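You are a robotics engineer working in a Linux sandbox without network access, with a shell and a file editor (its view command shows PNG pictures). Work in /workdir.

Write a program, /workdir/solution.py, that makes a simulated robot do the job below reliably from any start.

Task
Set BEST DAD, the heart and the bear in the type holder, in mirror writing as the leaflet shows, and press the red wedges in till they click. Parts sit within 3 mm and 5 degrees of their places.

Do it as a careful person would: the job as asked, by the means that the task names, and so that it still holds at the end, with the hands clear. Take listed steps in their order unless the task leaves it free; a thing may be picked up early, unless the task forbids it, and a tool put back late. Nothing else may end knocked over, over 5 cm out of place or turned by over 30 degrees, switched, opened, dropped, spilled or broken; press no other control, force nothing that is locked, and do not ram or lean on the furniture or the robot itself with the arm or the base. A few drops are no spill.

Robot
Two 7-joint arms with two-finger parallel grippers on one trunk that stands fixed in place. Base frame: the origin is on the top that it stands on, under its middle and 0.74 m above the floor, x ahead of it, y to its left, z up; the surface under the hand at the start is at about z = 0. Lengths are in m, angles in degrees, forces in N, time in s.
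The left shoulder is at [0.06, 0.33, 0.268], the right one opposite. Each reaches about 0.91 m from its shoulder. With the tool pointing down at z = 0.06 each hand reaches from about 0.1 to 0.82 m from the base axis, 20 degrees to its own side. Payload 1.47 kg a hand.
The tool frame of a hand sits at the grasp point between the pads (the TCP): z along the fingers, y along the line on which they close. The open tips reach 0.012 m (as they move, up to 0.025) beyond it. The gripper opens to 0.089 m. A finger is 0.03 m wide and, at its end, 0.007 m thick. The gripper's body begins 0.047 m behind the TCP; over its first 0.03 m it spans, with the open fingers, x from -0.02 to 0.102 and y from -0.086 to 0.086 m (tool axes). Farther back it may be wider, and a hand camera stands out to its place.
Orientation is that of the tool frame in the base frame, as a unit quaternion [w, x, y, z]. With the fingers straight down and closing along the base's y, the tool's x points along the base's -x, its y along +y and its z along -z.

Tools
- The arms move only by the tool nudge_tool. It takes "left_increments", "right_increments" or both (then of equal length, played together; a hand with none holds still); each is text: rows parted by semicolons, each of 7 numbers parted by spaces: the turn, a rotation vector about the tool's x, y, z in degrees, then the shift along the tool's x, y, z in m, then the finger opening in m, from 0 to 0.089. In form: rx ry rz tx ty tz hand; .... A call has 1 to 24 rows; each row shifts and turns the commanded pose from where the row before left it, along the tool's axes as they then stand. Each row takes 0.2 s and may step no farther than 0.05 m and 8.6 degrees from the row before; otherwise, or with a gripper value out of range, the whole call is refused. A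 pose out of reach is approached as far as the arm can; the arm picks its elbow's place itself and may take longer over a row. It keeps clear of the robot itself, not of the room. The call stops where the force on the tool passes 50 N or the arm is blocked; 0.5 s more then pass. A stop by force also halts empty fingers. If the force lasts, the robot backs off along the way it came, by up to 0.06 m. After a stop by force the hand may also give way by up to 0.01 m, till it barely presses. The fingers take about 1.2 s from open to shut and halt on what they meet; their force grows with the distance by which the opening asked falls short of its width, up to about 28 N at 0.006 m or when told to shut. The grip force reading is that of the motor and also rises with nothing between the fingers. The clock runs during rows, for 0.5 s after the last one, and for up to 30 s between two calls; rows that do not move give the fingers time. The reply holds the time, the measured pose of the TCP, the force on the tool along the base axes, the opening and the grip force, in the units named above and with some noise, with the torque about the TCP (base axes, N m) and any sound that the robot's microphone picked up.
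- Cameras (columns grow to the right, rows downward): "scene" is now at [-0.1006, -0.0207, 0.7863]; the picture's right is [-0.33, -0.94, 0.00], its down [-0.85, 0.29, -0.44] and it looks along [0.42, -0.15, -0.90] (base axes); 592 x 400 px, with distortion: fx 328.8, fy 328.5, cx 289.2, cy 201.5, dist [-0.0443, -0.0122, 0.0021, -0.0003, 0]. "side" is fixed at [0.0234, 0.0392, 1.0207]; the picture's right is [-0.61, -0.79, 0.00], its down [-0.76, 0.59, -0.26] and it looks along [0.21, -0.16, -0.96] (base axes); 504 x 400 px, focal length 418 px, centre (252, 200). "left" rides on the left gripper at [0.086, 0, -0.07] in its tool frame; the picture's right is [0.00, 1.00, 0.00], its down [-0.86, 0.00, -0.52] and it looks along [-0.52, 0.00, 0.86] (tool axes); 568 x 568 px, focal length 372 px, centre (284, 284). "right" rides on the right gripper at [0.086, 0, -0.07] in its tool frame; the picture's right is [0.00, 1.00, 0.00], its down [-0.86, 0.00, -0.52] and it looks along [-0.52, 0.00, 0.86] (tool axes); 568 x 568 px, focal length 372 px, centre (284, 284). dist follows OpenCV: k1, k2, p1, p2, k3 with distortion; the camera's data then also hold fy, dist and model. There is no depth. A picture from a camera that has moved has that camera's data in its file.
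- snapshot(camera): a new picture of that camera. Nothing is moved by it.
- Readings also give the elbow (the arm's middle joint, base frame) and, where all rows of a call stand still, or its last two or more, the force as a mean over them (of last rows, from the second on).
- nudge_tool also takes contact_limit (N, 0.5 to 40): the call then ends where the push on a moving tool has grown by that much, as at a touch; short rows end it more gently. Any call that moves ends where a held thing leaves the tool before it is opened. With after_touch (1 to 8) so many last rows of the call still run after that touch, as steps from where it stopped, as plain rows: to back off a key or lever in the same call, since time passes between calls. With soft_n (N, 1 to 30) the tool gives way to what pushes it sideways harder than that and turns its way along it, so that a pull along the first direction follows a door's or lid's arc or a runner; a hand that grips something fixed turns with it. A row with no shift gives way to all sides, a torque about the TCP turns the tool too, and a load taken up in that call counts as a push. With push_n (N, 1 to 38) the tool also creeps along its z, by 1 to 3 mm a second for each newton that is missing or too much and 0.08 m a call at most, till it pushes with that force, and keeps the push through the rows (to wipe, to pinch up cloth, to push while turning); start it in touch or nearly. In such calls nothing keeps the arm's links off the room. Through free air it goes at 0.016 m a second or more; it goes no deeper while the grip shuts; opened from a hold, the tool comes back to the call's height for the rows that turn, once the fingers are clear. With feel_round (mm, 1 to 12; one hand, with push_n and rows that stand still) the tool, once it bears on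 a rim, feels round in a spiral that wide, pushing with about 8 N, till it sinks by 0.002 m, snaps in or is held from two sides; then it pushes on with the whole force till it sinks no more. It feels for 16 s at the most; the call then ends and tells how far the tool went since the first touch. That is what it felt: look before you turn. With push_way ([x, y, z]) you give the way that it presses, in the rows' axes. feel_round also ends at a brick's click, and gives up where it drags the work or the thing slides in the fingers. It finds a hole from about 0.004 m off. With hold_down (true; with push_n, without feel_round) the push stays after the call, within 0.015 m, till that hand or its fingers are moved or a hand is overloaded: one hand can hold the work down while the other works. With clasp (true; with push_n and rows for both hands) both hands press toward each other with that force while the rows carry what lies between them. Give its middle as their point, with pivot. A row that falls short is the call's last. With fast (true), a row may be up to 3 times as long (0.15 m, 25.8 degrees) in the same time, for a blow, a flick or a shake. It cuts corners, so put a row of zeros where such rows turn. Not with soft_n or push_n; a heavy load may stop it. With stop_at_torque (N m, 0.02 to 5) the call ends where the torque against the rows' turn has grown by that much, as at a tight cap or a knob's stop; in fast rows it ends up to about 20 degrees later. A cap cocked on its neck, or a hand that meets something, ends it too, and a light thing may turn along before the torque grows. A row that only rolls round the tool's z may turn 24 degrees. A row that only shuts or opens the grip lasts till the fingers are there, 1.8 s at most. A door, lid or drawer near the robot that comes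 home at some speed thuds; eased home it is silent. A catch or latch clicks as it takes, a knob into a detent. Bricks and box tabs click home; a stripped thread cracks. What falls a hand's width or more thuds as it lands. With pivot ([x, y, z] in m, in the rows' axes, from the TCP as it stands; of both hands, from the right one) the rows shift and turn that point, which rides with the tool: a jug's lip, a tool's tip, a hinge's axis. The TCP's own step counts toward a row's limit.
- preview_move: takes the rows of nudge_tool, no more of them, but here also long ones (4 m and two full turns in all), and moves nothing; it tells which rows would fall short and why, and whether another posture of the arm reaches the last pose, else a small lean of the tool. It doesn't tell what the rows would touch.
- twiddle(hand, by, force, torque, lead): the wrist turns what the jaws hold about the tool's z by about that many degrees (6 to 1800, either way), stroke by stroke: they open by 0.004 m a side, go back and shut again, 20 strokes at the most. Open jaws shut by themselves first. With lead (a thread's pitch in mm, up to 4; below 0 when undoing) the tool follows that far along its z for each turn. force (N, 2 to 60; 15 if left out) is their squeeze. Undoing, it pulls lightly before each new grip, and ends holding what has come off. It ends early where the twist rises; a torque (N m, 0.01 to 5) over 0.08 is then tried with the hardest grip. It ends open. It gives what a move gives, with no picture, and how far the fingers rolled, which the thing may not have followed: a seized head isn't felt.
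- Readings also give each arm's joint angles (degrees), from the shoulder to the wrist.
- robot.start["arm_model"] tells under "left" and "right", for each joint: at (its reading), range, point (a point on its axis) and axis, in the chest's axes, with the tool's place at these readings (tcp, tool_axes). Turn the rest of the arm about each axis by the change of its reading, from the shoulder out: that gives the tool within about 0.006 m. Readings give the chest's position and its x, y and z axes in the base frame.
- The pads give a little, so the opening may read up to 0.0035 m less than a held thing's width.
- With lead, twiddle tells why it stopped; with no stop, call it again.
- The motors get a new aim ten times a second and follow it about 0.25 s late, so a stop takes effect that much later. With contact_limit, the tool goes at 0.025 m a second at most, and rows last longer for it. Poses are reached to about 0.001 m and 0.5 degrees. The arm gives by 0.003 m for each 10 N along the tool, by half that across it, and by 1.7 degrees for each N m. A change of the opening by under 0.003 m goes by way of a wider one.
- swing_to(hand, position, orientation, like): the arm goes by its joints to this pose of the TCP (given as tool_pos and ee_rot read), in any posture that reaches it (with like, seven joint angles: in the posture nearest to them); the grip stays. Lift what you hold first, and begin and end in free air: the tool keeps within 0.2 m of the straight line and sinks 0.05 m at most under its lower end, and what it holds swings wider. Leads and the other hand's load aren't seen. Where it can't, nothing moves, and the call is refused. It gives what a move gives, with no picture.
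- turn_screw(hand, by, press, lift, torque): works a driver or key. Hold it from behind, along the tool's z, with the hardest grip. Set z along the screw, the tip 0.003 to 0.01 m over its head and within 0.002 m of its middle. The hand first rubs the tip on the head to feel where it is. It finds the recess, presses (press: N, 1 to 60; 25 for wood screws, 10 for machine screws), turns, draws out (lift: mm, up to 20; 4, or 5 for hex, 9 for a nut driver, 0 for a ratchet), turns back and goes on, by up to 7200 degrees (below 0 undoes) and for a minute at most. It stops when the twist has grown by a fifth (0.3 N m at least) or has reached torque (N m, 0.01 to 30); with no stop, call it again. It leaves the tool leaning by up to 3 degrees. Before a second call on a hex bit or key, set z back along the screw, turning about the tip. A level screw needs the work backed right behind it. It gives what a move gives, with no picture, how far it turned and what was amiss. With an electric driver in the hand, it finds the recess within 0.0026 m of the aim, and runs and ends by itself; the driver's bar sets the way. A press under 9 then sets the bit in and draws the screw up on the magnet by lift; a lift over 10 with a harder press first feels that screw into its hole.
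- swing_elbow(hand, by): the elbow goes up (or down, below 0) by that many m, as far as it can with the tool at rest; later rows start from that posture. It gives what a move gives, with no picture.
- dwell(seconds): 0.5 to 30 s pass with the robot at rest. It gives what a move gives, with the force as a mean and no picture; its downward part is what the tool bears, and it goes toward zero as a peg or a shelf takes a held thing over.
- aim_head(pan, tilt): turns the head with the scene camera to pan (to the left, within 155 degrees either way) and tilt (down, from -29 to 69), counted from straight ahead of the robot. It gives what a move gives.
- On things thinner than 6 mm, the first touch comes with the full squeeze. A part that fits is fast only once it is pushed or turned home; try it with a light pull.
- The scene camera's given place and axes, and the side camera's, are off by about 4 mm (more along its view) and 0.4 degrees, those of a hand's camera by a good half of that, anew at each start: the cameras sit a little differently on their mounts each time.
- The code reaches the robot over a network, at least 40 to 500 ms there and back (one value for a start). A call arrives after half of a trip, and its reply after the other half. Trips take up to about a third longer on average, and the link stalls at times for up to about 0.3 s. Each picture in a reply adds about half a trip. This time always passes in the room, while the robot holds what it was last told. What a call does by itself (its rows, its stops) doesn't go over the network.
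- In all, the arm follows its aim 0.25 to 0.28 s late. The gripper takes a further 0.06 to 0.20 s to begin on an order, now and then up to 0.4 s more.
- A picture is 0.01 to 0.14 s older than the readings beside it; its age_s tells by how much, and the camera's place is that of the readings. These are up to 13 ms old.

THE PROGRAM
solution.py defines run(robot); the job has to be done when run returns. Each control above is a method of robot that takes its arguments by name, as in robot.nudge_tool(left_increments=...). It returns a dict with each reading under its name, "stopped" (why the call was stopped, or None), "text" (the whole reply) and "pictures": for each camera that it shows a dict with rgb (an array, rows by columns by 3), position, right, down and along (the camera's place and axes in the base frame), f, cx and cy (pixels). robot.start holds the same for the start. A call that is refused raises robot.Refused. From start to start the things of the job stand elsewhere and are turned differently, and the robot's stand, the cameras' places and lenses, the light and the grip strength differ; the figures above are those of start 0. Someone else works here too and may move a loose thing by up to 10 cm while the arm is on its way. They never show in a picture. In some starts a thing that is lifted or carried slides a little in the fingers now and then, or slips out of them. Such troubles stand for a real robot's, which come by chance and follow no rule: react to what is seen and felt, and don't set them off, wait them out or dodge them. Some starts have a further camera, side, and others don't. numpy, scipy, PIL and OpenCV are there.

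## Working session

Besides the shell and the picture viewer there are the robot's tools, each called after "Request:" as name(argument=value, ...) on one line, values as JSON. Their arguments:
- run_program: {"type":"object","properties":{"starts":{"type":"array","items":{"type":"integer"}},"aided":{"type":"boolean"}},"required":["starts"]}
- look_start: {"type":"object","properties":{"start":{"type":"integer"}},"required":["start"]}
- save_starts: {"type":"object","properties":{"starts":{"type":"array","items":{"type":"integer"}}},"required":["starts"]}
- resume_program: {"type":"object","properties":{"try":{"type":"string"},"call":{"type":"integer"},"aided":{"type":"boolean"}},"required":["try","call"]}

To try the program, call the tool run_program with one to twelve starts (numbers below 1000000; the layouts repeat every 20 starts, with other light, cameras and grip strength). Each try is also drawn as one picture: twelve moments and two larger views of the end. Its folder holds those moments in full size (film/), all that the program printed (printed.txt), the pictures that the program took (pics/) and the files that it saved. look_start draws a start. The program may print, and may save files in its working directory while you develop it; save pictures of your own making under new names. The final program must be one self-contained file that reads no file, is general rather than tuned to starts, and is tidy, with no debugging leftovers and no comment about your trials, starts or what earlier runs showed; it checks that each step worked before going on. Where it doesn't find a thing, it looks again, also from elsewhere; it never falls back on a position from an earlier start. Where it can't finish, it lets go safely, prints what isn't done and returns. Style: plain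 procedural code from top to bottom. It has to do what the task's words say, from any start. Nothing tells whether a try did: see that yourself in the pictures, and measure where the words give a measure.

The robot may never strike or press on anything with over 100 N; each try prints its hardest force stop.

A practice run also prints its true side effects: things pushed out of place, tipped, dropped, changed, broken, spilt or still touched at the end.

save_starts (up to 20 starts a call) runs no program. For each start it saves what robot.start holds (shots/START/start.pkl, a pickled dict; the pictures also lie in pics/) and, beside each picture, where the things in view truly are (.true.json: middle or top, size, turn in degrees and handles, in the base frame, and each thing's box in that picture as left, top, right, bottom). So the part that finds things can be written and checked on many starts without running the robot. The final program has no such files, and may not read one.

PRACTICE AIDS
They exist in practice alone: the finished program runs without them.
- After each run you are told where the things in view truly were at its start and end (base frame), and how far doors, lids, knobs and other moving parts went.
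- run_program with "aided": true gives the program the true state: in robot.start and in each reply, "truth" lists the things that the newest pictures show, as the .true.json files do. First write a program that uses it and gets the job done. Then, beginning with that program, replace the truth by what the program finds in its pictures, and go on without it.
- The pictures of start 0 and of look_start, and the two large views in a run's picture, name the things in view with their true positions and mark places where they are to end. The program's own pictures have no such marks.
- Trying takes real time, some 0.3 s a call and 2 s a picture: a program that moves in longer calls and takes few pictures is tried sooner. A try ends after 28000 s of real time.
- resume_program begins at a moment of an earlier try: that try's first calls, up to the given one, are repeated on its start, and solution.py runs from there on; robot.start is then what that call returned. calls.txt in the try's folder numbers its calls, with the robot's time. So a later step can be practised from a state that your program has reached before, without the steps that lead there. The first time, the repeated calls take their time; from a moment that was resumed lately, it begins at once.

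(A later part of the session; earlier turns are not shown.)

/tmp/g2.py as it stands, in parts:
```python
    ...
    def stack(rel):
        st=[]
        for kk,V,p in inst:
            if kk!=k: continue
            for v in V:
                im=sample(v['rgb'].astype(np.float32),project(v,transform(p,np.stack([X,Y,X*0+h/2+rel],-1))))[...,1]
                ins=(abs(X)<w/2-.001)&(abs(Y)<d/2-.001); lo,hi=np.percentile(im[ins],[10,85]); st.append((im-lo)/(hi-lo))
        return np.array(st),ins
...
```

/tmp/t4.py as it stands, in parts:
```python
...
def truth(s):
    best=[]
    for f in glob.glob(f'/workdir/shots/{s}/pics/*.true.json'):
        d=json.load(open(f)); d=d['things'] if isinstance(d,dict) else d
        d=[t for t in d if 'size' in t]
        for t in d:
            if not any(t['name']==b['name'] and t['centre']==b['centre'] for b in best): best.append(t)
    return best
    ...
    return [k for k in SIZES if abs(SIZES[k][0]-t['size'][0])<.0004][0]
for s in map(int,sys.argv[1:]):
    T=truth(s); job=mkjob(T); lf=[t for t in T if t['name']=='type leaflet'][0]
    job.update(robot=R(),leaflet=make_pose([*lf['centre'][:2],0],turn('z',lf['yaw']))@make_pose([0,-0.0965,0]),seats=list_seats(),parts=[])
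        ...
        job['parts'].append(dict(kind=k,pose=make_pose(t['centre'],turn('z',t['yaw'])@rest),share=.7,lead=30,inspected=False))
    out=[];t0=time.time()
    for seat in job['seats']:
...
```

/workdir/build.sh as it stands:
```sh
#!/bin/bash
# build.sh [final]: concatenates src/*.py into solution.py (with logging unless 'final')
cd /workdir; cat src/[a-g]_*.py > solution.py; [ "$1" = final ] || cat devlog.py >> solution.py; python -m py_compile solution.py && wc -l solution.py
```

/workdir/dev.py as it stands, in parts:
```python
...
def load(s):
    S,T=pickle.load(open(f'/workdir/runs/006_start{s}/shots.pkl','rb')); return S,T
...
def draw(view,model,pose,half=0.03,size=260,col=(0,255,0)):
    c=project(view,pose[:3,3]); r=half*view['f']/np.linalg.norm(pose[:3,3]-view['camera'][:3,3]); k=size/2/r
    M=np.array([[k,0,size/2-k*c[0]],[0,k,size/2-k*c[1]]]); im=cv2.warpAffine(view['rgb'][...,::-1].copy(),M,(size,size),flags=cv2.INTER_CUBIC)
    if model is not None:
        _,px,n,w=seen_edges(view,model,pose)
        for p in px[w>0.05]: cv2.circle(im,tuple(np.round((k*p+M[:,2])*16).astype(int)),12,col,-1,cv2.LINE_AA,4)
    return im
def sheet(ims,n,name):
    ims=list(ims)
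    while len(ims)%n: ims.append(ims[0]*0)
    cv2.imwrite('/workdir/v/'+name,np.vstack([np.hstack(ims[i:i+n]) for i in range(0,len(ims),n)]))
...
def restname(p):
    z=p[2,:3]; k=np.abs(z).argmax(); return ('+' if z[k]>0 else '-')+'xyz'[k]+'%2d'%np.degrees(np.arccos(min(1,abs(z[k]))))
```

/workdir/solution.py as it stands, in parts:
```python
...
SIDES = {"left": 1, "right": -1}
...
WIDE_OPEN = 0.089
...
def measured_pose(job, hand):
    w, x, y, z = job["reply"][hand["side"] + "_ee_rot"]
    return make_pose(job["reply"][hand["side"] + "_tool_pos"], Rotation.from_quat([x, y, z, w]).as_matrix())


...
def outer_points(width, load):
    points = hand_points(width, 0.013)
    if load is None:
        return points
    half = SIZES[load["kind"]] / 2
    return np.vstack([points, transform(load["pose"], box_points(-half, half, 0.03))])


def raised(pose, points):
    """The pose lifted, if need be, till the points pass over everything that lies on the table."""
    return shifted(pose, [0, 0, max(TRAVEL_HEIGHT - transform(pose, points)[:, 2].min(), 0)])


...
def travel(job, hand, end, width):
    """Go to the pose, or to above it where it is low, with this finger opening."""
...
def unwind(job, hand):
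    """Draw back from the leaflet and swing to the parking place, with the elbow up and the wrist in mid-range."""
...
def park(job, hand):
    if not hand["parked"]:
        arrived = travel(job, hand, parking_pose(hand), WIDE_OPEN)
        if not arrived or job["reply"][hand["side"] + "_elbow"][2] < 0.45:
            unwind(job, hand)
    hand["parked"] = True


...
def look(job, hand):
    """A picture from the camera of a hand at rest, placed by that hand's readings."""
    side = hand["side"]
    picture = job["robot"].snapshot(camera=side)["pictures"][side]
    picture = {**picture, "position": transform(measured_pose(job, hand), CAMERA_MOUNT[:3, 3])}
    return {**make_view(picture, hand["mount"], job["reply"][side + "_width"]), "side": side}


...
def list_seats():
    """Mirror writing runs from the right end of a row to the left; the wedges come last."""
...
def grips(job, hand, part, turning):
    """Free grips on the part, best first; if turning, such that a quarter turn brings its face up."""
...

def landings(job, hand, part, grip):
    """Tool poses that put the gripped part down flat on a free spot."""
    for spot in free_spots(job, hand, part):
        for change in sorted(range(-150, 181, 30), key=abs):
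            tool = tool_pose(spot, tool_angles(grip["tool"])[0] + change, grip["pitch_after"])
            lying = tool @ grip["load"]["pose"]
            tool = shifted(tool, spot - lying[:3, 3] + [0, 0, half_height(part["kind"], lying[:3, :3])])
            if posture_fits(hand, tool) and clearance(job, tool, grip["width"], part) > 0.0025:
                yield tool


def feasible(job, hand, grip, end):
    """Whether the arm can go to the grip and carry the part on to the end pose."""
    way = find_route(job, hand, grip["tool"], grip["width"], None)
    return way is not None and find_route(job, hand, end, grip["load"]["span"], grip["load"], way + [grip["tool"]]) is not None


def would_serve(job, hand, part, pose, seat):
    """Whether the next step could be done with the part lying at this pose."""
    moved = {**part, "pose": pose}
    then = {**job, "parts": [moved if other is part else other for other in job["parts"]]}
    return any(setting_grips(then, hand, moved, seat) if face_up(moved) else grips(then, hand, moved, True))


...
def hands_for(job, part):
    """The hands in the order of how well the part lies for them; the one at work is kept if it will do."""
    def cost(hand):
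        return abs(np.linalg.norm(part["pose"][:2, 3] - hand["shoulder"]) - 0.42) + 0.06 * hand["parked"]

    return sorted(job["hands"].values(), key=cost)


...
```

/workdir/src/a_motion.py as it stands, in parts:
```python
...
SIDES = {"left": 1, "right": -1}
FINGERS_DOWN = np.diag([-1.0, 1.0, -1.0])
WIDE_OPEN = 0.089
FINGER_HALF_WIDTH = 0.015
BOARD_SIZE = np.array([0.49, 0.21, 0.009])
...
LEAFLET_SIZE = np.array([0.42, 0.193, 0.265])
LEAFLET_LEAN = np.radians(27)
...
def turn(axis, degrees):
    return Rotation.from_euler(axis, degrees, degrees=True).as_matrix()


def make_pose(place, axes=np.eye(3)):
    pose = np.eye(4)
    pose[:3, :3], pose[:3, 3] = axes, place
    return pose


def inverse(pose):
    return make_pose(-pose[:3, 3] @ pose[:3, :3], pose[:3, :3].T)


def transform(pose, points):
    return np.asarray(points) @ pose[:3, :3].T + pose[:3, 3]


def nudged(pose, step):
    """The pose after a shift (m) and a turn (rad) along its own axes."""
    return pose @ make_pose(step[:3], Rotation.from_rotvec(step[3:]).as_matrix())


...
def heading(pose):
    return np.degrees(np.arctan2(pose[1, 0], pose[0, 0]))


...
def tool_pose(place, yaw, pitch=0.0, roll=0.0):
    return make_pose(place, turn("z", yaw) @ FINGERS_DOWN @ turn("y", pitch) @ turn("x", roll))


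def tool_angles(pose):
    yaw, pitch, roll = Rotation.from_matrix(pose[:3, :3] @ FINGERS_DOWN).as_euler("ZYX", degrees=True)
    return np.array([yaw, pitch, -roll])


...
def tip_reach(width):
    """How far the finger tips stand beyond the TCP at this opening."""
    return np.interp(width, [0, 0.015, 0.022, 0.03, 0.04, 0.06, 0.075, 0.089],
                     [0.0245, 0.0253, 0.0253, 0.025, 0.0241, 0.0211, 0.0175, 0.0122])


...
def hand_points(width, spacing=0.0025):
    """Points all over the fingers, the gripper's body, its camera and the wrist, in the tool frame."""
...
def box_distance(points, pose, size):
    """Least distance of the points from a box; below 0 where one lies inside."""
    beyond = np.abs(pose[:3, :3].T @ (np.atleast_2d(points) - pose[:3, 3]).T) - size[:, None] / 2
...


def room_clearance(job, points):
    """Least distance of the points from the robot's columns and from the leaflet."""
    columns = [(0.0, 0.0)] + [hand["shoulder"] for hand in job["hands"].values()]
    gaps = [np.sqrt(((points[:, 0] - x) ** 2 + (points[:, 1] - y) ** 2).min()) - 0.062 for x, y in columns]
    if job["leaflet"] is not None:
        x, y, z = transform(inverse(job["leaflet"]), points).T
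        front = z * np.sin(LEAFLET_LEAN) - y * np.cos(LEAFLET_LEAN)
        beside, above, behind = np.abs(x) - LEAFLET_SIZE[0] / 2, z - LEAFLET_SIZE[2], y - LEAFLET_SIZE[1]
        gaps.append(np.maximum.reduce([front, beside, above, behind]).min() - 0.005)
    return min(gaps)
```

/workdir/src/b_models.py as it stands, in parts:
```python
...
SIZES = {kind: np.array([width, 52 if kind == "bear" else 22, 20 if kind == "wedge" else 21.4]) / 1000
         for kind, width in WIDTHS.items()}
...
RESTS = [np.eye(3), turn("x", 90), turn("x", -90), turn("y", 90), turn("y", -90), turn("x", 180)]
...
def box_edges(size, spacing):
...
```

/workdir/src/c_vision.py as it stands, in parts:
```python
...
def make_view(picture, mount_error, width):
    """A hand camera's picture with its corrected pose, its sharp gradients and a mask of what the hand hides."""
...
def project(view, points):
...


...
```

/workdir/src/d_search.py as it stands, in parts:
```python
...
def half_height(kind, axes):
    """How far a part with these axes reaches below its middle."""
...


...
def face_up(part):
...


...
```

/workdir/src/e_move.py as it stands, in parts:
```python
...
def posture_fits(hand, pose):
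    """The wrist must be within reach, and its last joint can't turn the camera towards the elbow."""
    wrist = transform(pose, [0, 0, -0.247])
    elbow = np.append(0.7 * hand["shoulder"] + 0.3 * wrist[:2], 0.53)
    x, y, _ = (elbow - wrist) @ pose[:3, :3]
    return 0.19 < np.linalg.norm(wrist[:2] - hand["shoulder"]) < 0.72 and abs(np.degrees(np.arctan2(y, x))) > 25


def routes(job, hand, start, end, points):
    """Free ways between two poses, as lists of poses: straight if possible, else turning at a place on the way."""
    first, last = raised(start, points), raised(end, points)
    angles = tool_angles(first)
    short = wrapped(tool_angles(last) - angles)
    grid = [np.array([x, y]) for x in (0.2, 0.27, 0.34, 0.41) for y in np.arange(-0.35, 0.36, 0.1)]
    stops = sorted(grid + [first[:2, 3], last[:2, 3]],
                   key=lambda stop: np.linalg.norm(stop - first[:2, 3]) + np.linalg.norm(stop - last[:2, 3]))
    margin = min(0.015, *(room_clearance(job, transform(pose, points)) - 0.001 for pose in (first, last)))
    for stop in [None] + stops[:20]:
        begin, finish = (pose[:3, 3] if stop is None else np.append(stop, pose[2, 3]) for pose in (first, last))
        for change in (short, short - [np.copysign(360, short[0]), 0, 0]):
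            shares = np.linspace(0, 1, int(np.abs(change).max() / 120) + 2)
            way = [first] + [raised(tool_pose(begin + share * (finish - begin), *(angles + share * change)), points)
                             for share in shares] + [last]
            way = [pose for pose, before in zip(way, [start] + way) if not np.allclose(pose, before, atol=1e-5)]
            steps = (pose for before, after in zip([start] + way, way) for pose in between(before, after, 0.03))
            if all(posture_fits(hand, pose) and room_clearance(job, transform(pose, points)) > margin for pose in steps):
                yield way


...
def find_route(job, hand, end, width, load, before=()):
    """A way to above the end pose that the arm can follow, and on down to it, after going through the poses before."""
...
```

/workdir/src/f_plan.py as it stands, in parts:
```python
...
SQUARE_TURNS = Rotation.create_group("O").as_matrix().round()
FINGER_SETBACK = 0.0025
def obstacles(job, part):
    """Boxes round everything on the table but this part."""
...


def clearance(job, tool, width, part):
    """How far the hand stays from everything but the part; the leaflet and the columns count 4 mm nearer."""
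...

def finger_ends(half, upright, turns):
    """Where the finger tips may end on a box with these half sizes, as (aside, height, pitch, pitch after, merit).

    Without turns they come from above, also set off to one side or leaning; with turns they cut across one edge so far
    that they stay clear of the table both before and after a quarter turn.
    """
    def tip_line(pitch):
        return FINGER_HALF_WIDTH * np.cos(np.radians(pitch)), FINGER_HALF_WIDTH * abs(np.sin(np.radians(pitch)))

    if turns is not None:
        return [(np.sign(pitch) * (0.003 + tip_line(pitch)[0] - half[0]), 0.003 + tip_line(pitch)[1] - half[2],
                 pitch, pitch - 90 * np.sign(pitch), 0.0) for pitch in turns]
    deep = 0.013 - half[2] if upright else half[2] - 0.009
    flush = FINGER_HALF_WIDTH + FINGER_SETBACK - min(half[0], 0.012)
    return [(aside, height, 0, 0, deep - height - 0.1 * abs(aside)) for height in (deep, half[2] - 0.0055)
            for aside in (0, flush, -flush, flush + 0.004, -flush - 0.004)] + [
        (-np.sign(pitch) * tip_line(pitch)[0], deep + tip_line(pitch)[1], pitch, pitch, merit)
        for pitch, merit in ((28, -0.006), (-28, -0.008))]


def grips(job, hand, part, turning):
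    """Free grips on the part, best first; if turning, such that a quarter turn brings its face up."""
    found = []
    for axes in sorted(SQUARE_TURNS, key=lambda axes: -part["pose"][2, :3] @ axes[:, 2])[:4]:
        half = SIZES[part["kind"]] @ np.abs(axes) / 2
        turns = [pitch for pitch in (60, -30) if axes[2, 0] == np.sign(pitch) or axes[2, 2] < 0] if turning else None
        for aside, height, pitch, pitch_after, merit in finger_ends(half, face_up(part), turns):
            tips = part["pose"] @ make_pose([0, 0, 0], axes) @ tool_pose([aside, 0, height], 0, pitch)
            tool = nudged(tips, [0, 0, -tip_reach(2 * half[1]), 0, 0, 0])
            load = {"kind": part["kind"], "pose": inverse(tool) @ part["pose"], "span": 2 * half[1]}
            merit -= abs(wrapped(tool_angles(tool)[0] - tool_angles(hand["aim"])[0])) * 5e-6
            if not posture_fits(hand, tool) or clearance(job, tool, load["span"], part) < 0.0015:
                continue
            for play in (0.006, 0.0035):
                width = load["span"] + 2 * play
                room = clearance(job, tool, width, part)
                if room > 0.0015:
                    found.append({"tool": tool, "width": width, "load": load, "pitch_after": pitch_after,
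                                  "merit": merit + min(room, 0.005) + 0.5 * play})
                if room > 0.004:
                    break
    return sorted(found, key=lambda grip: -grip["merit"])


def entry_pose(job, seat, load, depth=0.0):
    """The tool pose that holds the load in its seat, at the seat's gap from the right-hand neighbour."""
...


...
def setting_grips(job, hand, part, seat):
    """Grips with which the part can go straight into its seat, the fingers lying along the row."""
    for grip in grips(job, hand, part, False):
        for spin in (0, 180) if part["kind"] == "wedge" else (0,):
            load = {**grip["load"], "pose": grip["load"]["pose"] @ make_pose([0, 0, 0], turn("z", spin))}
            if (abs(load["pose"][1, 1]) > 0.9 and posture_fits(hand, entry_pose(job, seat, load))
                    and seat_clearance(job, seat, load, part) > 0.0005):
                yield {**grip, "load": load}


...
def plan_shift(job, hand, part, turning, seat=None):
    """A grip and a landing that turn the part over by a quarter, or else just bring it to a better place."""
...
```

```bash
cd /workdir && cat > /tmp/t5.py <<'E'
src=open('/tmp/t4.py').read()
exec(src[:src.index('for s in map')])
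body=src[src.index('    T=truth(s)'):src.index('    out=[];t0')]
import textwrap
def scene(s):
    g=dict(globals(),s=s); exec(textwrap.dedent(body),g); return g['job']
def why(job,tool,width,part):
    pts=transform(tool,hand_points(round(width,3)))
    cols=[(0,0),(.06,.33),(.06,-.33)]
    c=min(np.hypot(pts[:,0]-x,pts[:,1]-y).min()-.062 for x,y in cols)
    return 'col %.0f room %.0f obs %s'%(c*1000,room_clearance(job,pts)*1000,np.round(sorted([1000*box_distance(pts,p,z) for p,z in obstacles(job,part)])[:2]))
if __name__=='__main__':
  for s,xy in ((8,(.40,.24)),(8,(.40,.16)),(16,(.398,-.13)),(19,(.46,.06)),(9,(.09,.03)),(12,(.06,-.06))):
    job=scene(s); part=min(job['parts'],key=lambda p:np.linalg.norm(p['pose'][:2,3]-xy))
    print('==',s,part['kind'],part['pose'][:3,3]*1000,heading(part['pose']),restname(part['pose']),'leaflet local',transform(inverse(job['leaflet']),part['pose'][:3,3])*1000,'board',transform(inverse(job['board']),part['pose'][:3,3])*1000)
    for axes in sorted(SQUARE_TURNS, key=lambda axes: -part["pose"][2, :3] @ axes[:, 2])[:4]:
        half = SIZES[part["kind"]] @ np.abs(axes) / 2; best=[]
        for aside, height, pitch, pitch_after, merit in finger_ends(half, face_up(part), None):
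            tips = part["pose"] @ make_pose([0, 0, 0], axes) @ tool_pose([aside, 0, height], 0, pitch)
            tool = nudged(tips, [0, 0, -tip_reach(2 * half[1]), 0, 0, 0]); w=2*half[1]+.007
            best.append((clearance(job,tool,w,part),aside,height,pitch,tool,w))
        c,aside,height,pitch,tool,w=max(best,key=lambda b:b[0])
        print('  yaw %.0f'%tool_angles(tool)[0],'clear %.1f aside %.1f h %.1f pitch %d'%(c*1000,aside*1000,height*1000,pitch),why(job,tool,w,part),[posture_fits(h,tool) for h in job['hands'].values()],[find_route(job,h,tool,w,None) is not None for h in job['hands'].values()])
E
timeout 500 python -u /tmp/t5.py
```

```text
== 8 B [400. 244.  11.] 96.00000000000001 +y 0 leaflet local [-219.15  -24.69   11.  ] board [-144.   130.     6.5]
  yaw -174 clear 0.4 aside -13.2 h 9.0 pitch 28 col 121 room 4 obs [22. 42.] [np.True_, np.True_] [True, True]
  yaw 6 clear 7.7 aside -6.8 h 5.5 pitch 0 col 181 room 16 obs [ 8. 37.] [np.False_, np.True_] [False, True]
  yaw 96 clear 1.8 aside 12.5 h 5.5 pitch 0 col 217 room 6 obs [ 8. 31.] [np.True_, np.True_] [True, True]
  yaw -84 clear 1.8 aside -12.5 h 5.5 pitch 0 col 217 room 6 obs [ 8. 31.] [np.True_, np.True_] [True, True]
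== 8 S [399. 163.   8.] -174.0 -x 0 leaflet local [-138.18  -27.11    8.  ] board [-63.  129.    3.5]
  yaw 96 clear -14.9 aside 10.5 h 2.0 pitch 0 col 247 room -11 obs [ 1. 44.] [np.True_, np.True_] [True, True]
  yaw -84 clear -14.9 aside -10.5 h 2.0 pitch 0 col 247 room -11 obs [ 1. 44.] [np.True_, np.True_] [True, True]
  yaw -174 clear -0.5 aside -13.2 h 5.5 pitch 28 col 165 room 4 obs [18. 41.] [np.True_, np.True_] [True, True]
  yaw 6 clear 4.8 aside 0.0 h 2.0 pitch 0 col 224 room 9 obs [ 7. 43.] [np.True_, np.True_] [True, True]
== 16 wedge [ 398. -130.   10.] -96.00000000000001 +z 0 leaflet local [103.3  -21.25  10.  ] board [130.  128.    5.5]
  yaw 84 clear -18.3 aside -12.5 h 4.5 pitch 0 col 260 room -14 obs [ 6. 57.] [np.True_, np.True_] [True, True]
  yaw -96 clear -18.3 aside 12.5 h 4.5 pitch 0 col 260 room -14 obs [ 6. 57.] [np.True_, np.True_] [True, True]
  yaw -6 clear 5.6 aside -6.5 h 4.5 pitch 0 col 239 room 12 obs [ 6. 59.] [np.True_, np.True_] [True, True]
  yaw 174 clear -2.2 aside -13.2 h 10.0 pitch 28 col 182 room 2 obs [20. 65.] [np.True_, np.True_] [True, True]
== 19 D [456.  58.  11.] -61.0 +y 0 leaflet local [-47.41 -20.81  11.  ] board [ 42.  136.    6.5]
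  yaw 29 clear 6.4 aside -10.8 h 5.5 pitch 0 col 287 room 10 obs [ 8. 20.] [np.True_, np.False_] [True, False]
  yaw -151 clear -6.8 aside -13.2 h 9.0 pitch 28 col 230 room -3 obs [21. 32.] [np.True_, np.True_] [True, True]
  yaw -61 clear -10.5 aside 13.2 h 9.0 pitch -28 col 257 room -7 obs [13. 17.] [np.True_, np.True_] [True, True]
  yaw 119 clear -10.5 aside -13.2 h 9.0 pitch 28 col 257 room -7 obs [13. 22.] [np.True_, np.True_] [True, True]
== 9 E [89. 26. 11.] -2.0 +z 0 leaflet local [  94.81 -368.1    11.  ] board [  74.  -181.     6.5]
  yaw 178 clear -3.9 aside 13.2 h 9.3 pitch -28 col 0 room 0 obs [10. 21.] [np.True_, np.True_] [True, True]
  yaw -2 clear -37.7 aside -13.2 h 9.3 pitch 28 col -34 room -34 obs [10. 58.] [np.True_, np.True_] [True, True]
  yaw 88 clear -28.2 aside -13.2 h 9.3 pitch 28 col -24 room -24 obs [ 8. 45.] [np.True_, np.False_] [True, False]
  yaw -92 clear -28.2 aside 13.2 h 9.3 pitch -28 col -24 room -24 obs [ 8. 45.] [np.True_, np.True_] [True, True]
== 12 B [ 58. -57.  11.] -46.99999999999999 +z 0 leaflet local [  15.22 -317.3    11.  ] board [   7.  -162.     6.5]
  yaw 133 clear -10.0 aside 13.2 h 9.3 pitch -28 col -6 room -6 obs [35. 37.] [np.True_, np.True_] [True, True]
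  yaw -47 clear -48.5 aside -13.2 h 9.3 pitch 28 col -44 room -44 obs [35. 40.] [np.True_, np.True_] [True, True]
  yaw 43 clear -49.6 aside -10.5 h 2.3 pitch 0 col -46 room -46 obs [37. 41.] [np.True_, np.True_] [True, True]
  yaw -137 clear -49.6 aside 10.5 h 2.3 pitch 0 col -46 room -46 obs [37. 41.] [np.True_, np.True_] [True, True]
```

```bash
cd /workdir && cat > probe.sh <<'E'
#!/bin/bash
# probe.sh file: solution.py = src + devlog + file (which redefines run)
cd /workdir; cat src/[a-g]_*.py devlog.py $1 > solution.py; python -m py_compile solution.py
E
chmod +x probe.sh; cat > /tmp/p1.py <<'E'

def run(robot):
    job = {"robot": robot, "reply": robot.start, "clicks": 0, "surveys": 0, "leaflet": None, "parts": [], "seats": list_seats(), "hands": {}}
    for side, sign in SIDES.items():
        hand = {"side": side, "shoulder": np.array([0.06, 0.33 * sign]), "mount": np.zeros(6), "width": WIDE_OPEN, "load": None, "parked": False}
        job["hands"][side] = {**hand, "aim": measured_pose(job, hand)}
    for hand in job["hands"].values(): unwind(job, hand)
    hand = job["hands"]["left"]
    for p, yaw, pitch in (([.24, 0.0, .15], 180, -35), ([.2, 0.15, .15], 220, -35), ([.22, 0.0, .25], 180, -45)):
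        print(travel(job, hand, tool_pose(p, yaw, pitch), WIDE_OPEN)); look(job, hand)
    park(job, hand)
    hand = job["hands"]["right"]
    for p, yaw, pitch in (([.2, -0.15, .15], 140, -35),([.25, -0.05, .15], 130, -30)):
        print(travel(job, hand, tool_pose(p, yaw, pitch), WIDE_OPEN)); look(job, hand)
E
./probe.sh /tmp/p1.py; cat > /tmp/t6.py <<'E'
src=open('/tmp/t5.py').read(); exec(src[:src.index("if __name__")])
for s,xy in ((8,(.40,.24)),(16,(.398,-.13)),(19,(.46,.06))):
    job=scene(s); part=min(job['parts'],key=lambda p:np.linalg.norm(p['pose'][:2,3]-xy))
    seat=[q for q in job['seats'] if q['kind']==part['kind']][0]
    for hand in hands_for(job,part):
        G=grips(job,hand,part,False); print(s,hand['side'],len(G),[(np.round(tool_angles(g['tool'])),find_route(job,hand,g['tool'],g['width'],None) is not None) for g in G[:4]])
        for g in G[:1]:
            L=list(islice(landings(job,hand,part,g),30)); print('  landings',len(L),[would_serve(job,hand,part,t@g['load']['pose'],seat) for t in L[:8]],[feasible(job,hand,g,t) for t in L[:8]])
            pts=outer_points(g['load']['span'],g['load']); print('  room',room_clearance(job,transform(g['tool'],pts)),room_clearance(job,transform(raised(g['tool'],pts),pts)))
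E
timeout 500 python -u /tmp/t6.py
```

```text
8 left 2 [(array([96.,  0.,  0.]), True), (array([-84.,   0.,  -0.]), True)]
  landings 30 [True, True, True, True, True, True, True, True] [False, False, False, False, False, False, False, False]
  room 0.00680592977250219 0.013201253008731654
8 right 8 [(array([ 6., -0., -0.]), True), (array([ 6., -0., -0.]), True), (array([ 6., -0., -0.]), True), (array([ 6., -0., -0.]), True)]
  landings 30 [True, True, True, False, False, False, False, True] [False, False, False, False, False, False, False, False]
  room 0.00680592977250219 0.028143483260260883
16 right 8 [(array([-6.,  0., -0.]), True), (array([-6.,  0., -0.]), True), (array([-6.,  0., -0.]), True), (array([-6.,  0., -0.]), True)]
  landings 30 [True, True, True, True, True, True, True, True] [False, False, False, False, False, False, False, False]
  room 0.0037308807387541653 0.02506843422651286
16 left 8 [(array([-6.,  0., -0.]), True), (array([-6.,  0., -0.]), True), (array([-6.,  0., -0.]), True), (array([-6.,  0., -0.]), True)]
  landings 30 [True, True, True, True, True, True, True, True] [False, False, False, False, False, False, False, False]
  room 0.0037308807387541653 0.02506843422651286
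19 left 5 [(array([29.,  0.,  0.]), True), (array([29.,  0.,  0.]), True), (array([29.,  0.,  0.]), True), (array([29.,  0.,  0.]), True)]
  landings 30 [True, True, True, True, True, True, False, True] [False, False, False, False, False, False, False, False]
  room 0.0013937393966366798 0.02273129288439538
19 right 0 []
```

Request:
run_program(starts=[34])

```text
start 34: the program ran to its end; ended at 44 s after 24 calls; force stops 0; side effects: none; picture: runs/010_start34/film.png
truly, at the start (base frame, m): wood type letter middle [0.326, -0.181, 0.02], turned -104.0 degrees; wood type letter middle [0.383, 0.291, 0.011], turned 137.0 degrees; wood type letter middle [0.159, -0.016, 0.011], turned -73.0 degrees; wood type letter middle [0.147, 0.193, 0.011], turned 174.0 degrees; wood type letter middle [0.435, 0.291, 0.011], turned 134.0 degrees; wood type letter middle [0.251, 0.012, 0.02], turned -166.0 degrees; wood type letter middle [0.437, -0.305, 0.011], turned -176.0 degrees; heart block middle [0.158, 0.026, 0.011], turned 15.0 degrees; bear block middle [0.414, 0.011, 0.02], turned 116.0 degrees; locking wedge middle [0.186, 0.271, 0.01], turned -180.0 degrees; locking wedge middle [0.41, -0.22, 0.019], turned -156.0 degrees; locking wedge middle [0.306, 0.226, 0.019], turned 52.0 degrees; type holder middle [0.32, 0.0, 0.017], turned -90.0 degrees; setting board middle [0.32, 0.0, 0.008], turned -90.0 degrees; type leaflet middle [0.596, -0.018, 0.133], turned -93.0 degrees
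truly, at the end (base frame, m): wood type letter middle [0.326, -0.181, 0.02], turned -104.0 degrees; wood type letter middle [0.383, 0.291, 0.011], turned 137.0 degrees; wood type letter middle [0.159, -0.016, 0.011], turned -73.0 degrees; wood type letter middle [0.147, 0.193, 0.011], turned 174.0 degrees; wood type letter middle [0.435, 0.291, 0.011], turned 134.0 degrees; wood type letter middle [0.251, 0.012, 0.02], turned -166.0 degrees; wood type letter middle [0.437, -0.305, 0.011], turned -176.0 degrees; heart block middle [0.158, 0.026, 0.011], turned 15.0 degrees; bear block middle [0.414, 0.011, 0.02], turned 116.0 degrees; locking wedge middle [0.186, 0.271, 0.01], turned -180.0 degrees; locking wedge middle [0.41, -0.22, 0.019], turned -156.0 degrees; locking wedge middle [0.306, 0.226, 0.019], turned 52.0 degrees; type holder middle [0.32, 0.0, 0.017], turned -90.0 degrees; setting board middle [0.32, 0.0, 0.008], turned -90.0 degrees; guest towel middle [0.447, 0.549, 0.023], its own corners [[0.572, 0.578, 0.001], [0.459, 0.59, 0.004], [0.301, 0.606, 0.003], [0.434, 0.506, 0.017]], 18% lying open; type leaflet middle [0.596, -0.018, 0.133], turned -93.0 degrees
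True
True
True
True
True
```

```bash
cd /workdir && sed -i 's/- 0.001 for pose in (first, last)))/- 0.001 for pose in (start, first, last)))/' src/e_move.py && cat > /tmp/a2.py <<'E'
exec(open('/workdir/dev.py').read())
ims=[]
for i in (1,2,3,4):
    j,side,p,r=pickle.load(open(f'/workdir/runs/010_start34/s{i:03d}.pkl','rb')); v=make_view(p,np.zeros(6),0.089)
    im=p['rgb'][...,::-1].copy()
    for z in (0,0.05,0.1,0.15,0.2,0.25,0.3):
        for rad,col in ((0.03,(0,255,0)),(0.05,(0,255,255))):
            a=np.radians(np.arange(0,360,10)); P=np.stack([rad*np.cos(a),rad*np.sin(a),0*a+z],1)
            for q in project(v,P): cv2.circle(im,tuple(np.round(q).astype(int)),1,col,-1)
    ims.append(im)
sheet(ims,2,'a.png')
E
python /tmp/a2.py
```

```text
(no output)
```

View /workdir/v/a.png

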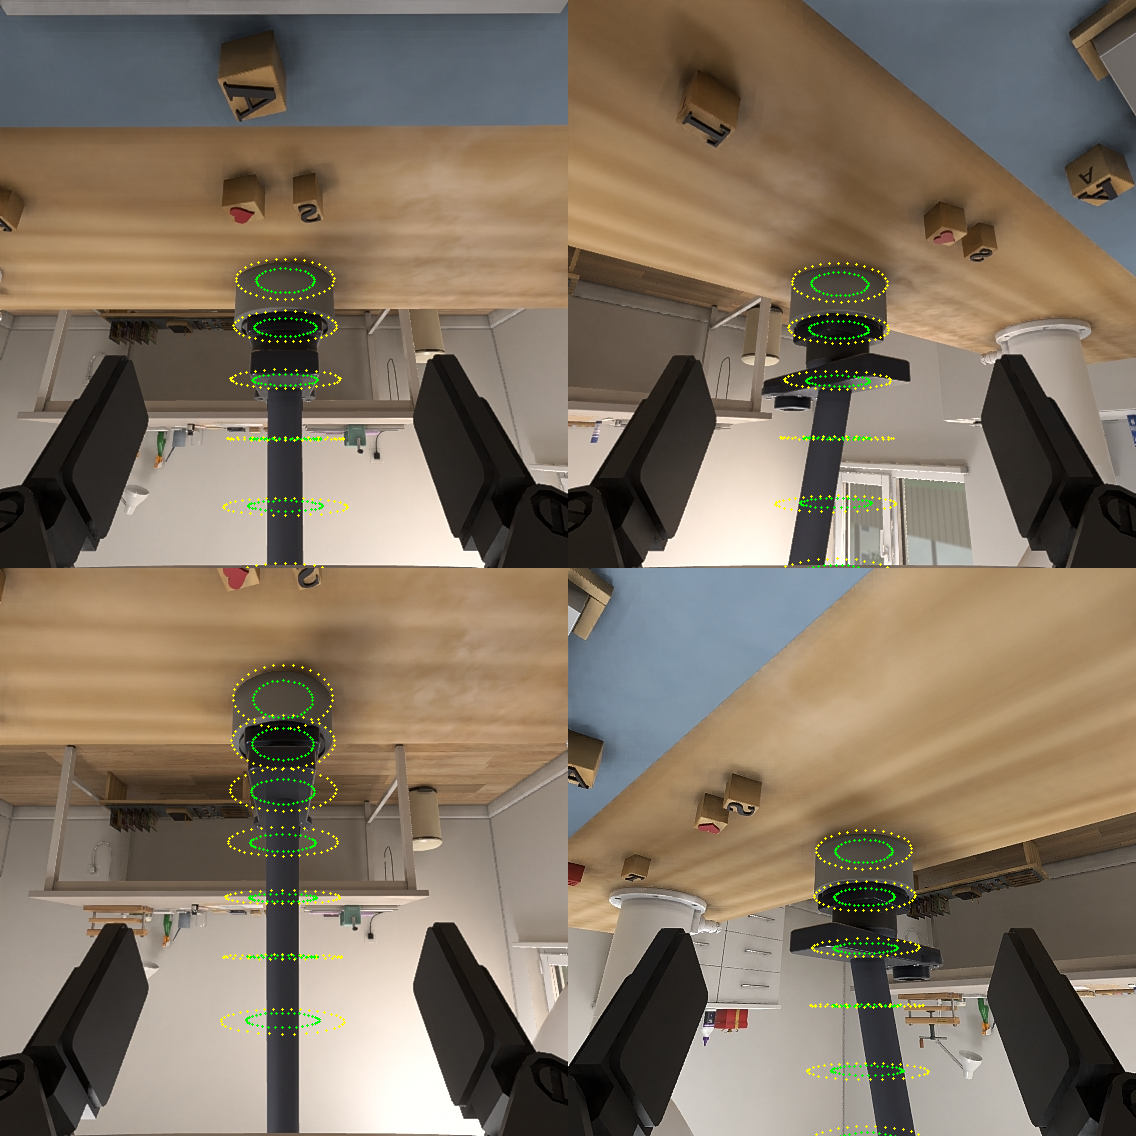

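```bash
cd /workdir && cat > /tmp/a2.py <<'E'
exec(open('/workdir/dev.py').read())
V=[]
for i in (1,2,3,4):
    j,side,p,r=pickle.load(open(f'/workdir/runs/010_start34/s{i:03d}.pkl','rb')); V.append(make_view(p,np.zeros(6),0.089))
ims=[]
lo,hi=np.array([-0.1,-0.025,0.085]),np.array([0.08,0.025,0.108])
for v in V:
    im=draw(v,None,make_pose([0,0,.08]),0.12,500); im=(255*(im/255.)**.5).astype(np.uint8)
    c=project(v,np.array([0,0,.08])); r=.12*v['f']/np.linalg.norm(np.array([0,0,.08])-v['camera'][:3,3]); k=250/r
    for e in box_edges(hi-lo,0.004):
        for q in project(v,e['points']+(hi+lo)/2): cv2.circle(im,tuple(np.round((q-c)*k+250).astype(int)),1,(0,255,0),-1)
    ims.append(im)
sheet(ims,2,'a.png')
E
python /tmp/a2.py
```

```text
(no output)
```

View /workdir/v/a.png

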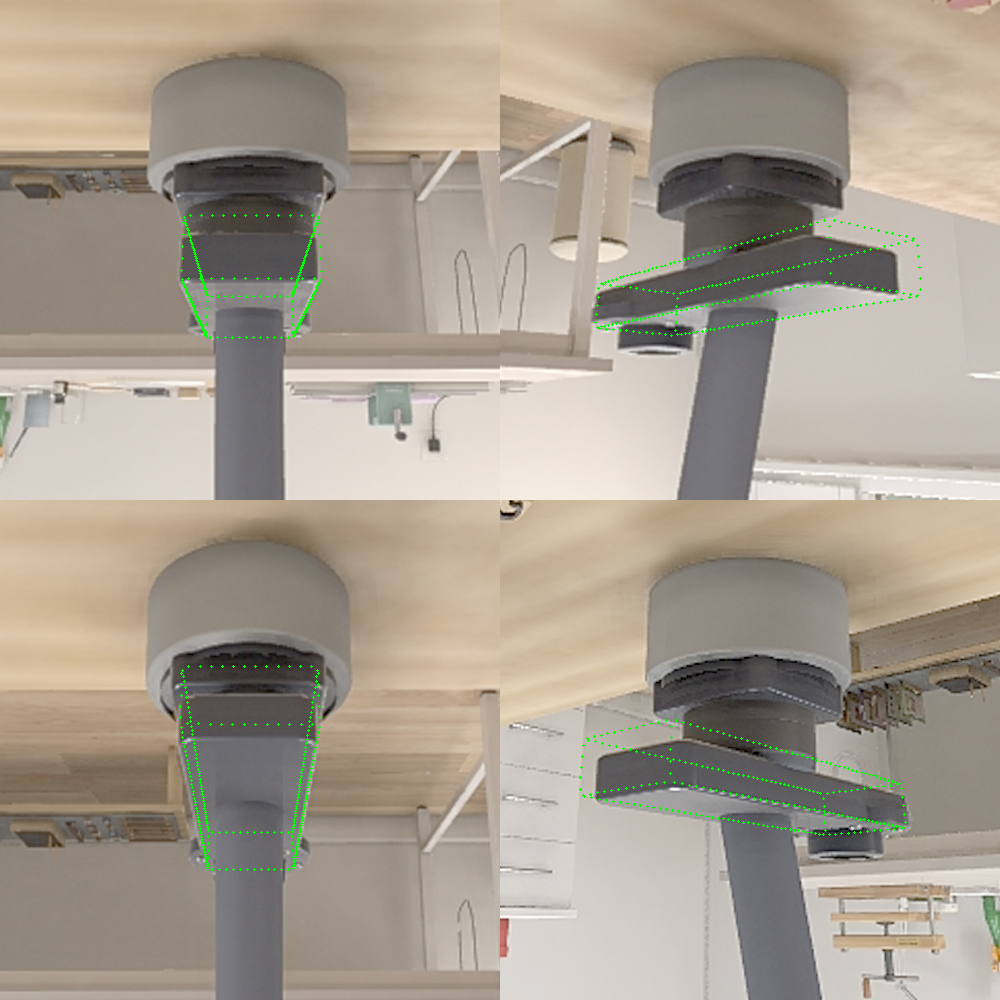

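```bash
cd /workdir && python - <<'E'
p='src/a_motion.py'; s=open(p).read()
a=s.index('def room_clearance')
s=s[:a]+'''def room_clearance(job, points):
    """Least distance of the points from the arms' columns, the head's stand and the leaflet."""
    x, y, z = points[:, 0], np.abs(points[:, 1]), points[:, 2]
    column, stand = np.hypot(x - SHOULDER[0], y - SHOULDER[1]), np.hypot(x, y)
    bracket = np.maximum.reduce([x - 0.07, y - 0.028, 0.07 - z, z - 0.11])
    gaps = [column - 0.062, stand - 0.024, np.maximum(stand - 0.051, z - 0.07), bracket]
    if job["leaflet"] is not None:
        x, y, z = transform(inverse(job["leaflet"]), points).T
        front = z * np.sin(LEAFLET_LEAN) - y * np.cos(LEAFLET_LEAN)
        beside, above, behind = np.abs(x) - LEAFLET_SIZE[0] / 2, z - LEAFLET_SIZE[2], y - LEAFLET_SIZE[1]
        gaps.append(np.maximum.reduce([front, beside, above, behind]) - 0.005)
    return np.min(gaps)
'''
s=s.replace('''FINGERS_DOWN =''','''SHOULDER = np.array([0.06, 0.33])
FINGERS_DOWN =''',1)
open(p,'w').write(s)
p='src/g_job.py'; s=open(p).read()
s=s.replace('np.array([0.06, 0.33 * sign])','SHOULDER * [1, sign]')
open(p,'w').write(s)
p='src/f_plan.py'; s=open(p).read()
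a=s.index('def finger_ends'); b=s.index('def grips(')
s=s[:a]+'''def finger_ends(half, upright, turns):
    """Where the finger tips may end on a box with these half sizes, as (aside, height, pitch, pitch after, merit).

    Without turns they come from above, also set off to one side or leaning; with turns they cut across one edge so far
    that they stay clear of the table both before and after a quarter turn.
    """
    def tip_line(pitch):
        return FINGER_HALF_WIDTH * np.cos(np.radians(pitch)), FINGER_HALF_WIDTH * abs(np.sin(np.radians(pitch)))

    def across_edge(pitch):
        return np.sign(pitch) * (0.003 + tip_line(pitch)[0] - half[0]), 0.003 + tip_line(pitch)[1] - half[2], pitch

    if turns is not None:
        return [(*across_edge(pitch), pitch - 90 * np.sign(pitch), 0.0) for pitch in turns]
    deep = 0.013 - half[2] if upright else half[2] - 0.009
    flush = FINGER_HALF_WIDTH + FINGER_SETBACK - min(half[0], 0.012)
    straight = [(aside, height, 0, 0, deep - height - 0.1 * abs(aside)) for height in (deep, half[2] - 0.0055)
                for aside in (0, flush, -flush, flush + 0.004, -flush - 0.004)]
    leaning = [(-np.sign(pitch) * tip_line(pitch)[0], deep + tip_line(pitch)[1], pitch, pitch, merit)
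               for pitch, merit in ((28, -0.006), (-28, -0.008))]
    return straight + leaning + [(*across_edge(pitch), pitch, -0.012) for pitch in (42, 58)]


'''+s[b:]
s=s.replace('''            if (abs(load["pose"][1, 1]) > 0.9 and posture_fits''','''            if (abs(load["pose"][1, 1]) > 0.9 and grip["pitch_after"] < 30 and posture_fits''')
open(p,'w').write(s)
E
./build.sh; (timeout 550 python -u /tmp/t4.py 8 16 19 0 2 3 5 6 7 1 > /tmp/o1 &) ; timeout 550 python -u /tmp/t4.py 9 12 10 11 13 15 17 18 4 14; sleep 20; cat /tmp/o1
```

```text
1474 solution.py
9 ['S/shift', 'bear/shift'] 1.8s
12 ['B/None2@[ 0.06 -0.06]', 'A/shift'] 1.8s
10 ['wedge/turn'] 1.4s
11 ['T/shift/turn'] 1.5s
13 ['T/shift/turn'] 1.6s
15 ['T/shift/turn', 'wedge/shift/turn'] 2.1s
17 ['wedge/shift/turn'] 1.6s
18 ['B/shift/turn'] 1.6s
4 ['D/shift'] 1.5s
14 [] 1.0s
8 ['B/shift/turn', 'S/turn'] 2.0s
16 ['B/shift', 'S/shift/turn', 'T/turn', 'A/shift/turn', 'wedge/shift'] 3.1s
19 ['D/turn'] 0.9s
0 ['E/turn'] 1.0s
2 ['T/shift/turn', 'heart/shift/turn'] 1.4s
3 ['E/shift/turn', 'T/turn', 'bear/shift'] 1.6s
5 ['B/shift/turn', 'wedge/shift/turn'] 1.4s
6 ['T/shift/turn', 'wedge/turn'] 1.5s
7 ['E/shift'] 1.1s
1 ['T/shift'] 1.2s
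```

```bash
cd /workdir && cat > /tmp/t6.py <<'E'
src=open('/tmp/t5.py').read(); exec(src[:src.index("if __name__")])
for s,xy in ((12,(.06,-.06)),):
    job=scene(s); part=min(job['parts'],key=lambda p:np.linalg.norm(p['pose'][:2,3]-xy))
    seat=[q for q in job['seats'] if q['kind']==part['kind']][0]
    print([(p['kind'],np.round(p['pose'][:2,3],3)) for p in job['parts'] if np.linalg.norm(p['pose'][:2,3]-xy)<.12])
    for axes in sorted(SQUARE_TURNS, key=lambda axes: -part["pose"][2, :3] @ axes[:, 2])[:4]:
        half = SIZES[part["kind"]] @ np.abs(axes) / 2
        for aside, height, pitch, pitch_after, merit in finger_ends(half, face_up(part), None)[-4:]:
            tips = part["pose"] @ make_pose([0, 0, 0], axes) @ tool_pose([aside, 0, height], 0, pitch)
            tool = nudged(tips, [0, 0, -tip_reach(2 * half[1]), 0, 0, 0]); w=2*half[1]+.007
            c=clearance(job,tool,w,part)
            if c>-.01: print('  yaw %.0f'%tool_angles(tool)[0],'clear %.1f aside %.1f h %.1f pitch %d'%(c*1000,aside*1000,height*1000,pitch),why(job,tool,w,part),[posture_fits(h,tool) for h in job['hands'].values()],[find_route(job,h,tool,w,None) is not None for h in job['hands'].values()])
    for hand in hands_for(job,part):
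        G=grips(job,hand,part,False); print(s,hand['side'],len(G),[(np.round(tool_angles(g['tool'])),find_route(job,hand,g['tool'],g['width'],None) is not None) for g in G[:4]])
        for g in G[:2]:
            L=list(islice(landings(job,hand,part,g),30)); print('  landings',len(L),[would_serve(job,hand,part,t@g['load']['pose'],seat) for t in L[:8]],[feasible(job,hand,g,t) for t in L[:8]])
            pts=outer_points(g['load']['span'],g['load']); print('  room',room_clearance(job,transform(g['tool'],pts)),room_clearance(job,transform(raised(g['tool'],pts),pts)))
E
timeout 500 python -u /tmp/t6.py
```

```text
[('B', array([ 0.06, -0.06])), ('D', array([ 0.08, -0.16])), ('A', array([ 0.13, -0.08]))]
  yaw 133 clear 1.0 aside 13.2 h 9.3 pitch -28 col -6 room 5 obs [35. 37.] [np.True_, np.True_] [True, True]
  yaw -47 clear 3.5 aside 5.1 h 2.3 pitch 42 col 6 room 25 obs [ 8. 23.] [np.False_, np.False_] [False, False]
  yaw -47 clear 1.0 aside 1.9 h 5.0 pitch 58 col 14 room 25 obs [1. 8.] [np.False_, np.False_] [False, False]
12 left 0 []
12 right 0 []
```

```bash
cd /workdir && cat > /tmp/t7.py <<'E'
src=open('/tmp/t5.py').read(); exec(src[:src.index("if __name__")])
rows=[]
for s in range(20):
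    job=scene(s)
    for p in job['parts']:
        c=p['pose'][:3,3]; l=transform(inverse(job['leaflet']),c); h=transform(inverse(job['holder']),c)
        rows.append([np.hypot(*c[:2]),np.hypot(c[0]-.06,abs(c[1])-.33),-l[1] if abs(l[0])<.23 else 1,max(abs(h[0])-.093,abs(h[1])-.042),min(np.linalg.norm(q['pose'][:2,3]-c[:2]) for q in job['parts'] if q is not p),h[0],h[1],c[0]])
R=np.array(rows)*1000; print(len(R))
for k,n in enumerate(['pole','col','leaflet','holder','neigh','hx','hy','x']): v=np.sort(R[:,k]); print(n,np.round(v[:14]).astype(int),np.round(v[-4:]).astype(int))
E
python /tmp/t7.py
```

```text
240
pole [ 81  93 113 116 121 123 125 127 127 131 133 145 149 159] [529 529 532 533]
col [105 116 127 129 129 137 138 139 139 140 143 143 144 148] [480 480 494 513]
leaflet [21 21 25 26 27 35 35 35 37 40 46 47 48 48] [1000 1000 1000 1000]
holder [23 27 27 28 28 29 29 30 31 32 34 38 39 40] [241 241 244 254]
neigh [35 35 39 39 40 40 41 41 41 41 42 42 43 43] [187 206 213 235]
hx [-347 -334 -333 -326 -322 -321 -320 -306 -303 -299 -295 -294 -292 -291] [320 321 334 337]
hy [-277 -218 -207 -203 -200 -198 -193 -192 -189 -185 -183 -181 -179 -178] [136 138 140 199]
x [ 43  58  60  81  89  93 101 102 109 110 110 113 116 117] [454 454 456 458]
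```

```bash
cd /workdir && python - <<'E'
p='src/a_motion.py'; s=open(p).read()
s=s.replace('''    gaps = [column - 0.062, stand - 0.024, np.maximum(stand - 0.051, z - 0.07), bracket]
''','''    cylinders = [(column, 0.062, 0.0, 0.015), (column, 0.054, 0.0, 1.0), (column, 0.11, 0.19, 1.0),
                 (stand, 0.051, 0.0, 0.07), (stand, 0.024, 0.0, 1.0)]
    gaps = [bracket] + [np.maximum.reduce([far - radius, low - z, z - high]) for far, radius, low, high in cylinders]
''')
open(p,'w').write(s)
p='src/e_move.py'; s=open(p).read()
s=s.replace('return 0.19 < np','return 0.16 < np')
open(p,'w').write(s)
E
cat > /tmp/t8.py <<'E'
src=open('/tmp/t5.py').read(); exec(src[:src.index("if __name__")])
rng=np.random.default_rng(int(sys.argv[1])); N=int(sys.argv[2])
J=[scene(s) for s in range(20)]
def solve(job,part,seat):
    txt=''
    for step in range(5):
        done=None
        for hi,hand in enumerate(hands_for(job,part)):
            if face_up(part):
                for _,g in zip(range(8),setting_grips(job,hand,part,seat)):
                    if feasible(job,hand,g,entry_pose(job,seat,g['load'])): done='set'; break
            if not done:
                central = abs(transform(inverse(job["board"]), part["pose"][:3, 3])[0]) < 0.3
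                plan=not face_up(part) and central and plan_shift(job,hand,part,True); done='turn'
                if not plan: plan=plan_shift(job,hand,part,False,seat); done='shift'
                if plan: part['pose']=plan[1]@plan[0]['load']['pose']
                else: done=None
            if done: break
        txt+='/'+str(done)
        if done in('set',None): break
    return txt
for zone in sys.argv[3:]:
    bad=[];n=0
    while n<N:
        job=J[rng.integers(20)]; job['seats']=list_seats(); k=rng.integers(12); seat=job['seats'][k]
        for q in job['seats'][:k]: q['filled']=True
        a=rng.uniform(-np.pi/2,np.pi/2); u=np.array([np.cos(a),np.sin(a)]); ex=.018*(seat['kind']=='bear')
        if zone=='pole': c=u*(rng.uniform(.078,.12)+ex)
        if zone=='col': c=np.array([.06,.33*rng.choice([-1,1])])+u*(rng.uniform(.095,.14)+ex)
        if zone=='leaf': c=transform(job['leaflet'],[rng.uniform(-.24,.24),-rng.uniform(.019,.04)-ex,0])[:2]
        if zone=='holder':
            h=rng.uniform([-.15,-.1],[.15,.1]); d=max(abs(h[0])-.093,abs(h[1])-.042)-ex
            if not .02<d<.035: continue
            c=transform(job['holder'],[*h,0])[:2]
        if zone=='any': c=transform(job['holder'],[rng.uniform(-.35,.35),rng.uniform(-.25,.2),0])[:2]
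        l=transform(inverse(job['board']),[*c,0]); bey=(np.abs(l[:2])-BOARD_SIZE[:2]/2).max()
        if abs(l[0])>.36 or c[0]<.04 or -.003<bey<.016+ex or room_clearance(job,np.array([[*c,0.005]]))<.012+ex: continue
        if max(abs(l[0])-.093,abs(l[1])-.042)<.02+ex or np.hypot(*c)<.078 or np.hypot(c[0]-.06,abs(c[1])-.33)<.095: continue
        rest=RESTS[rng.integers(1,6)] if rng.random()<.3 and seat['kind']!='bear' else np.eye(3)
        part=dict(kind=seat['kind'],pose=make_pose([*c,(.009 if bey<0 else 0)+half_height(seat['kind'],rest)],turn('z',rng.uniform(0,360))@rest),share=.7,lead=30,inspected=False)
        job['parts']=[part]; d='%s %s %s %.0f'%(part['kind'],restname(part['pose']),np.round(c*1000),heading(part['pose']))+(' leaf %.0f %.0f'%(transform(inverse(job['leaflet']),[*c,0])[1]*1000,bey*1000) if zone=='leaf' else ''); n+=1
        t=solve(job,part,seat)
        if not t.endswith('set'): bad.append(d+t)
    print(zone,len(bad),'of',n,bad[:8])
E
(timeout 560 python -u /tmp/t8.py 1 100 pole col any > /tmp/o1 &) ; timeout 560 python -u /tmp/t8.py 2 100 leaf holder; sleep 30; cat /tmp/o1
```

```text
leaf 1 of 100 ['B -x 0 [450. -79.] -38 leaf -20 25/None']
holder 0 of 100 []
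pole 0 of 100 []
col 3 of 100 ['T +y 0 [  75. -447.] 103/None', 'A +z 0 [ 60. 435.] 39/None', 'wedge +z 0 [ 88. 444.] -168/None']
```

```bash
cd /workdir && ./build.sh
```

```text
1476 solution.py
```

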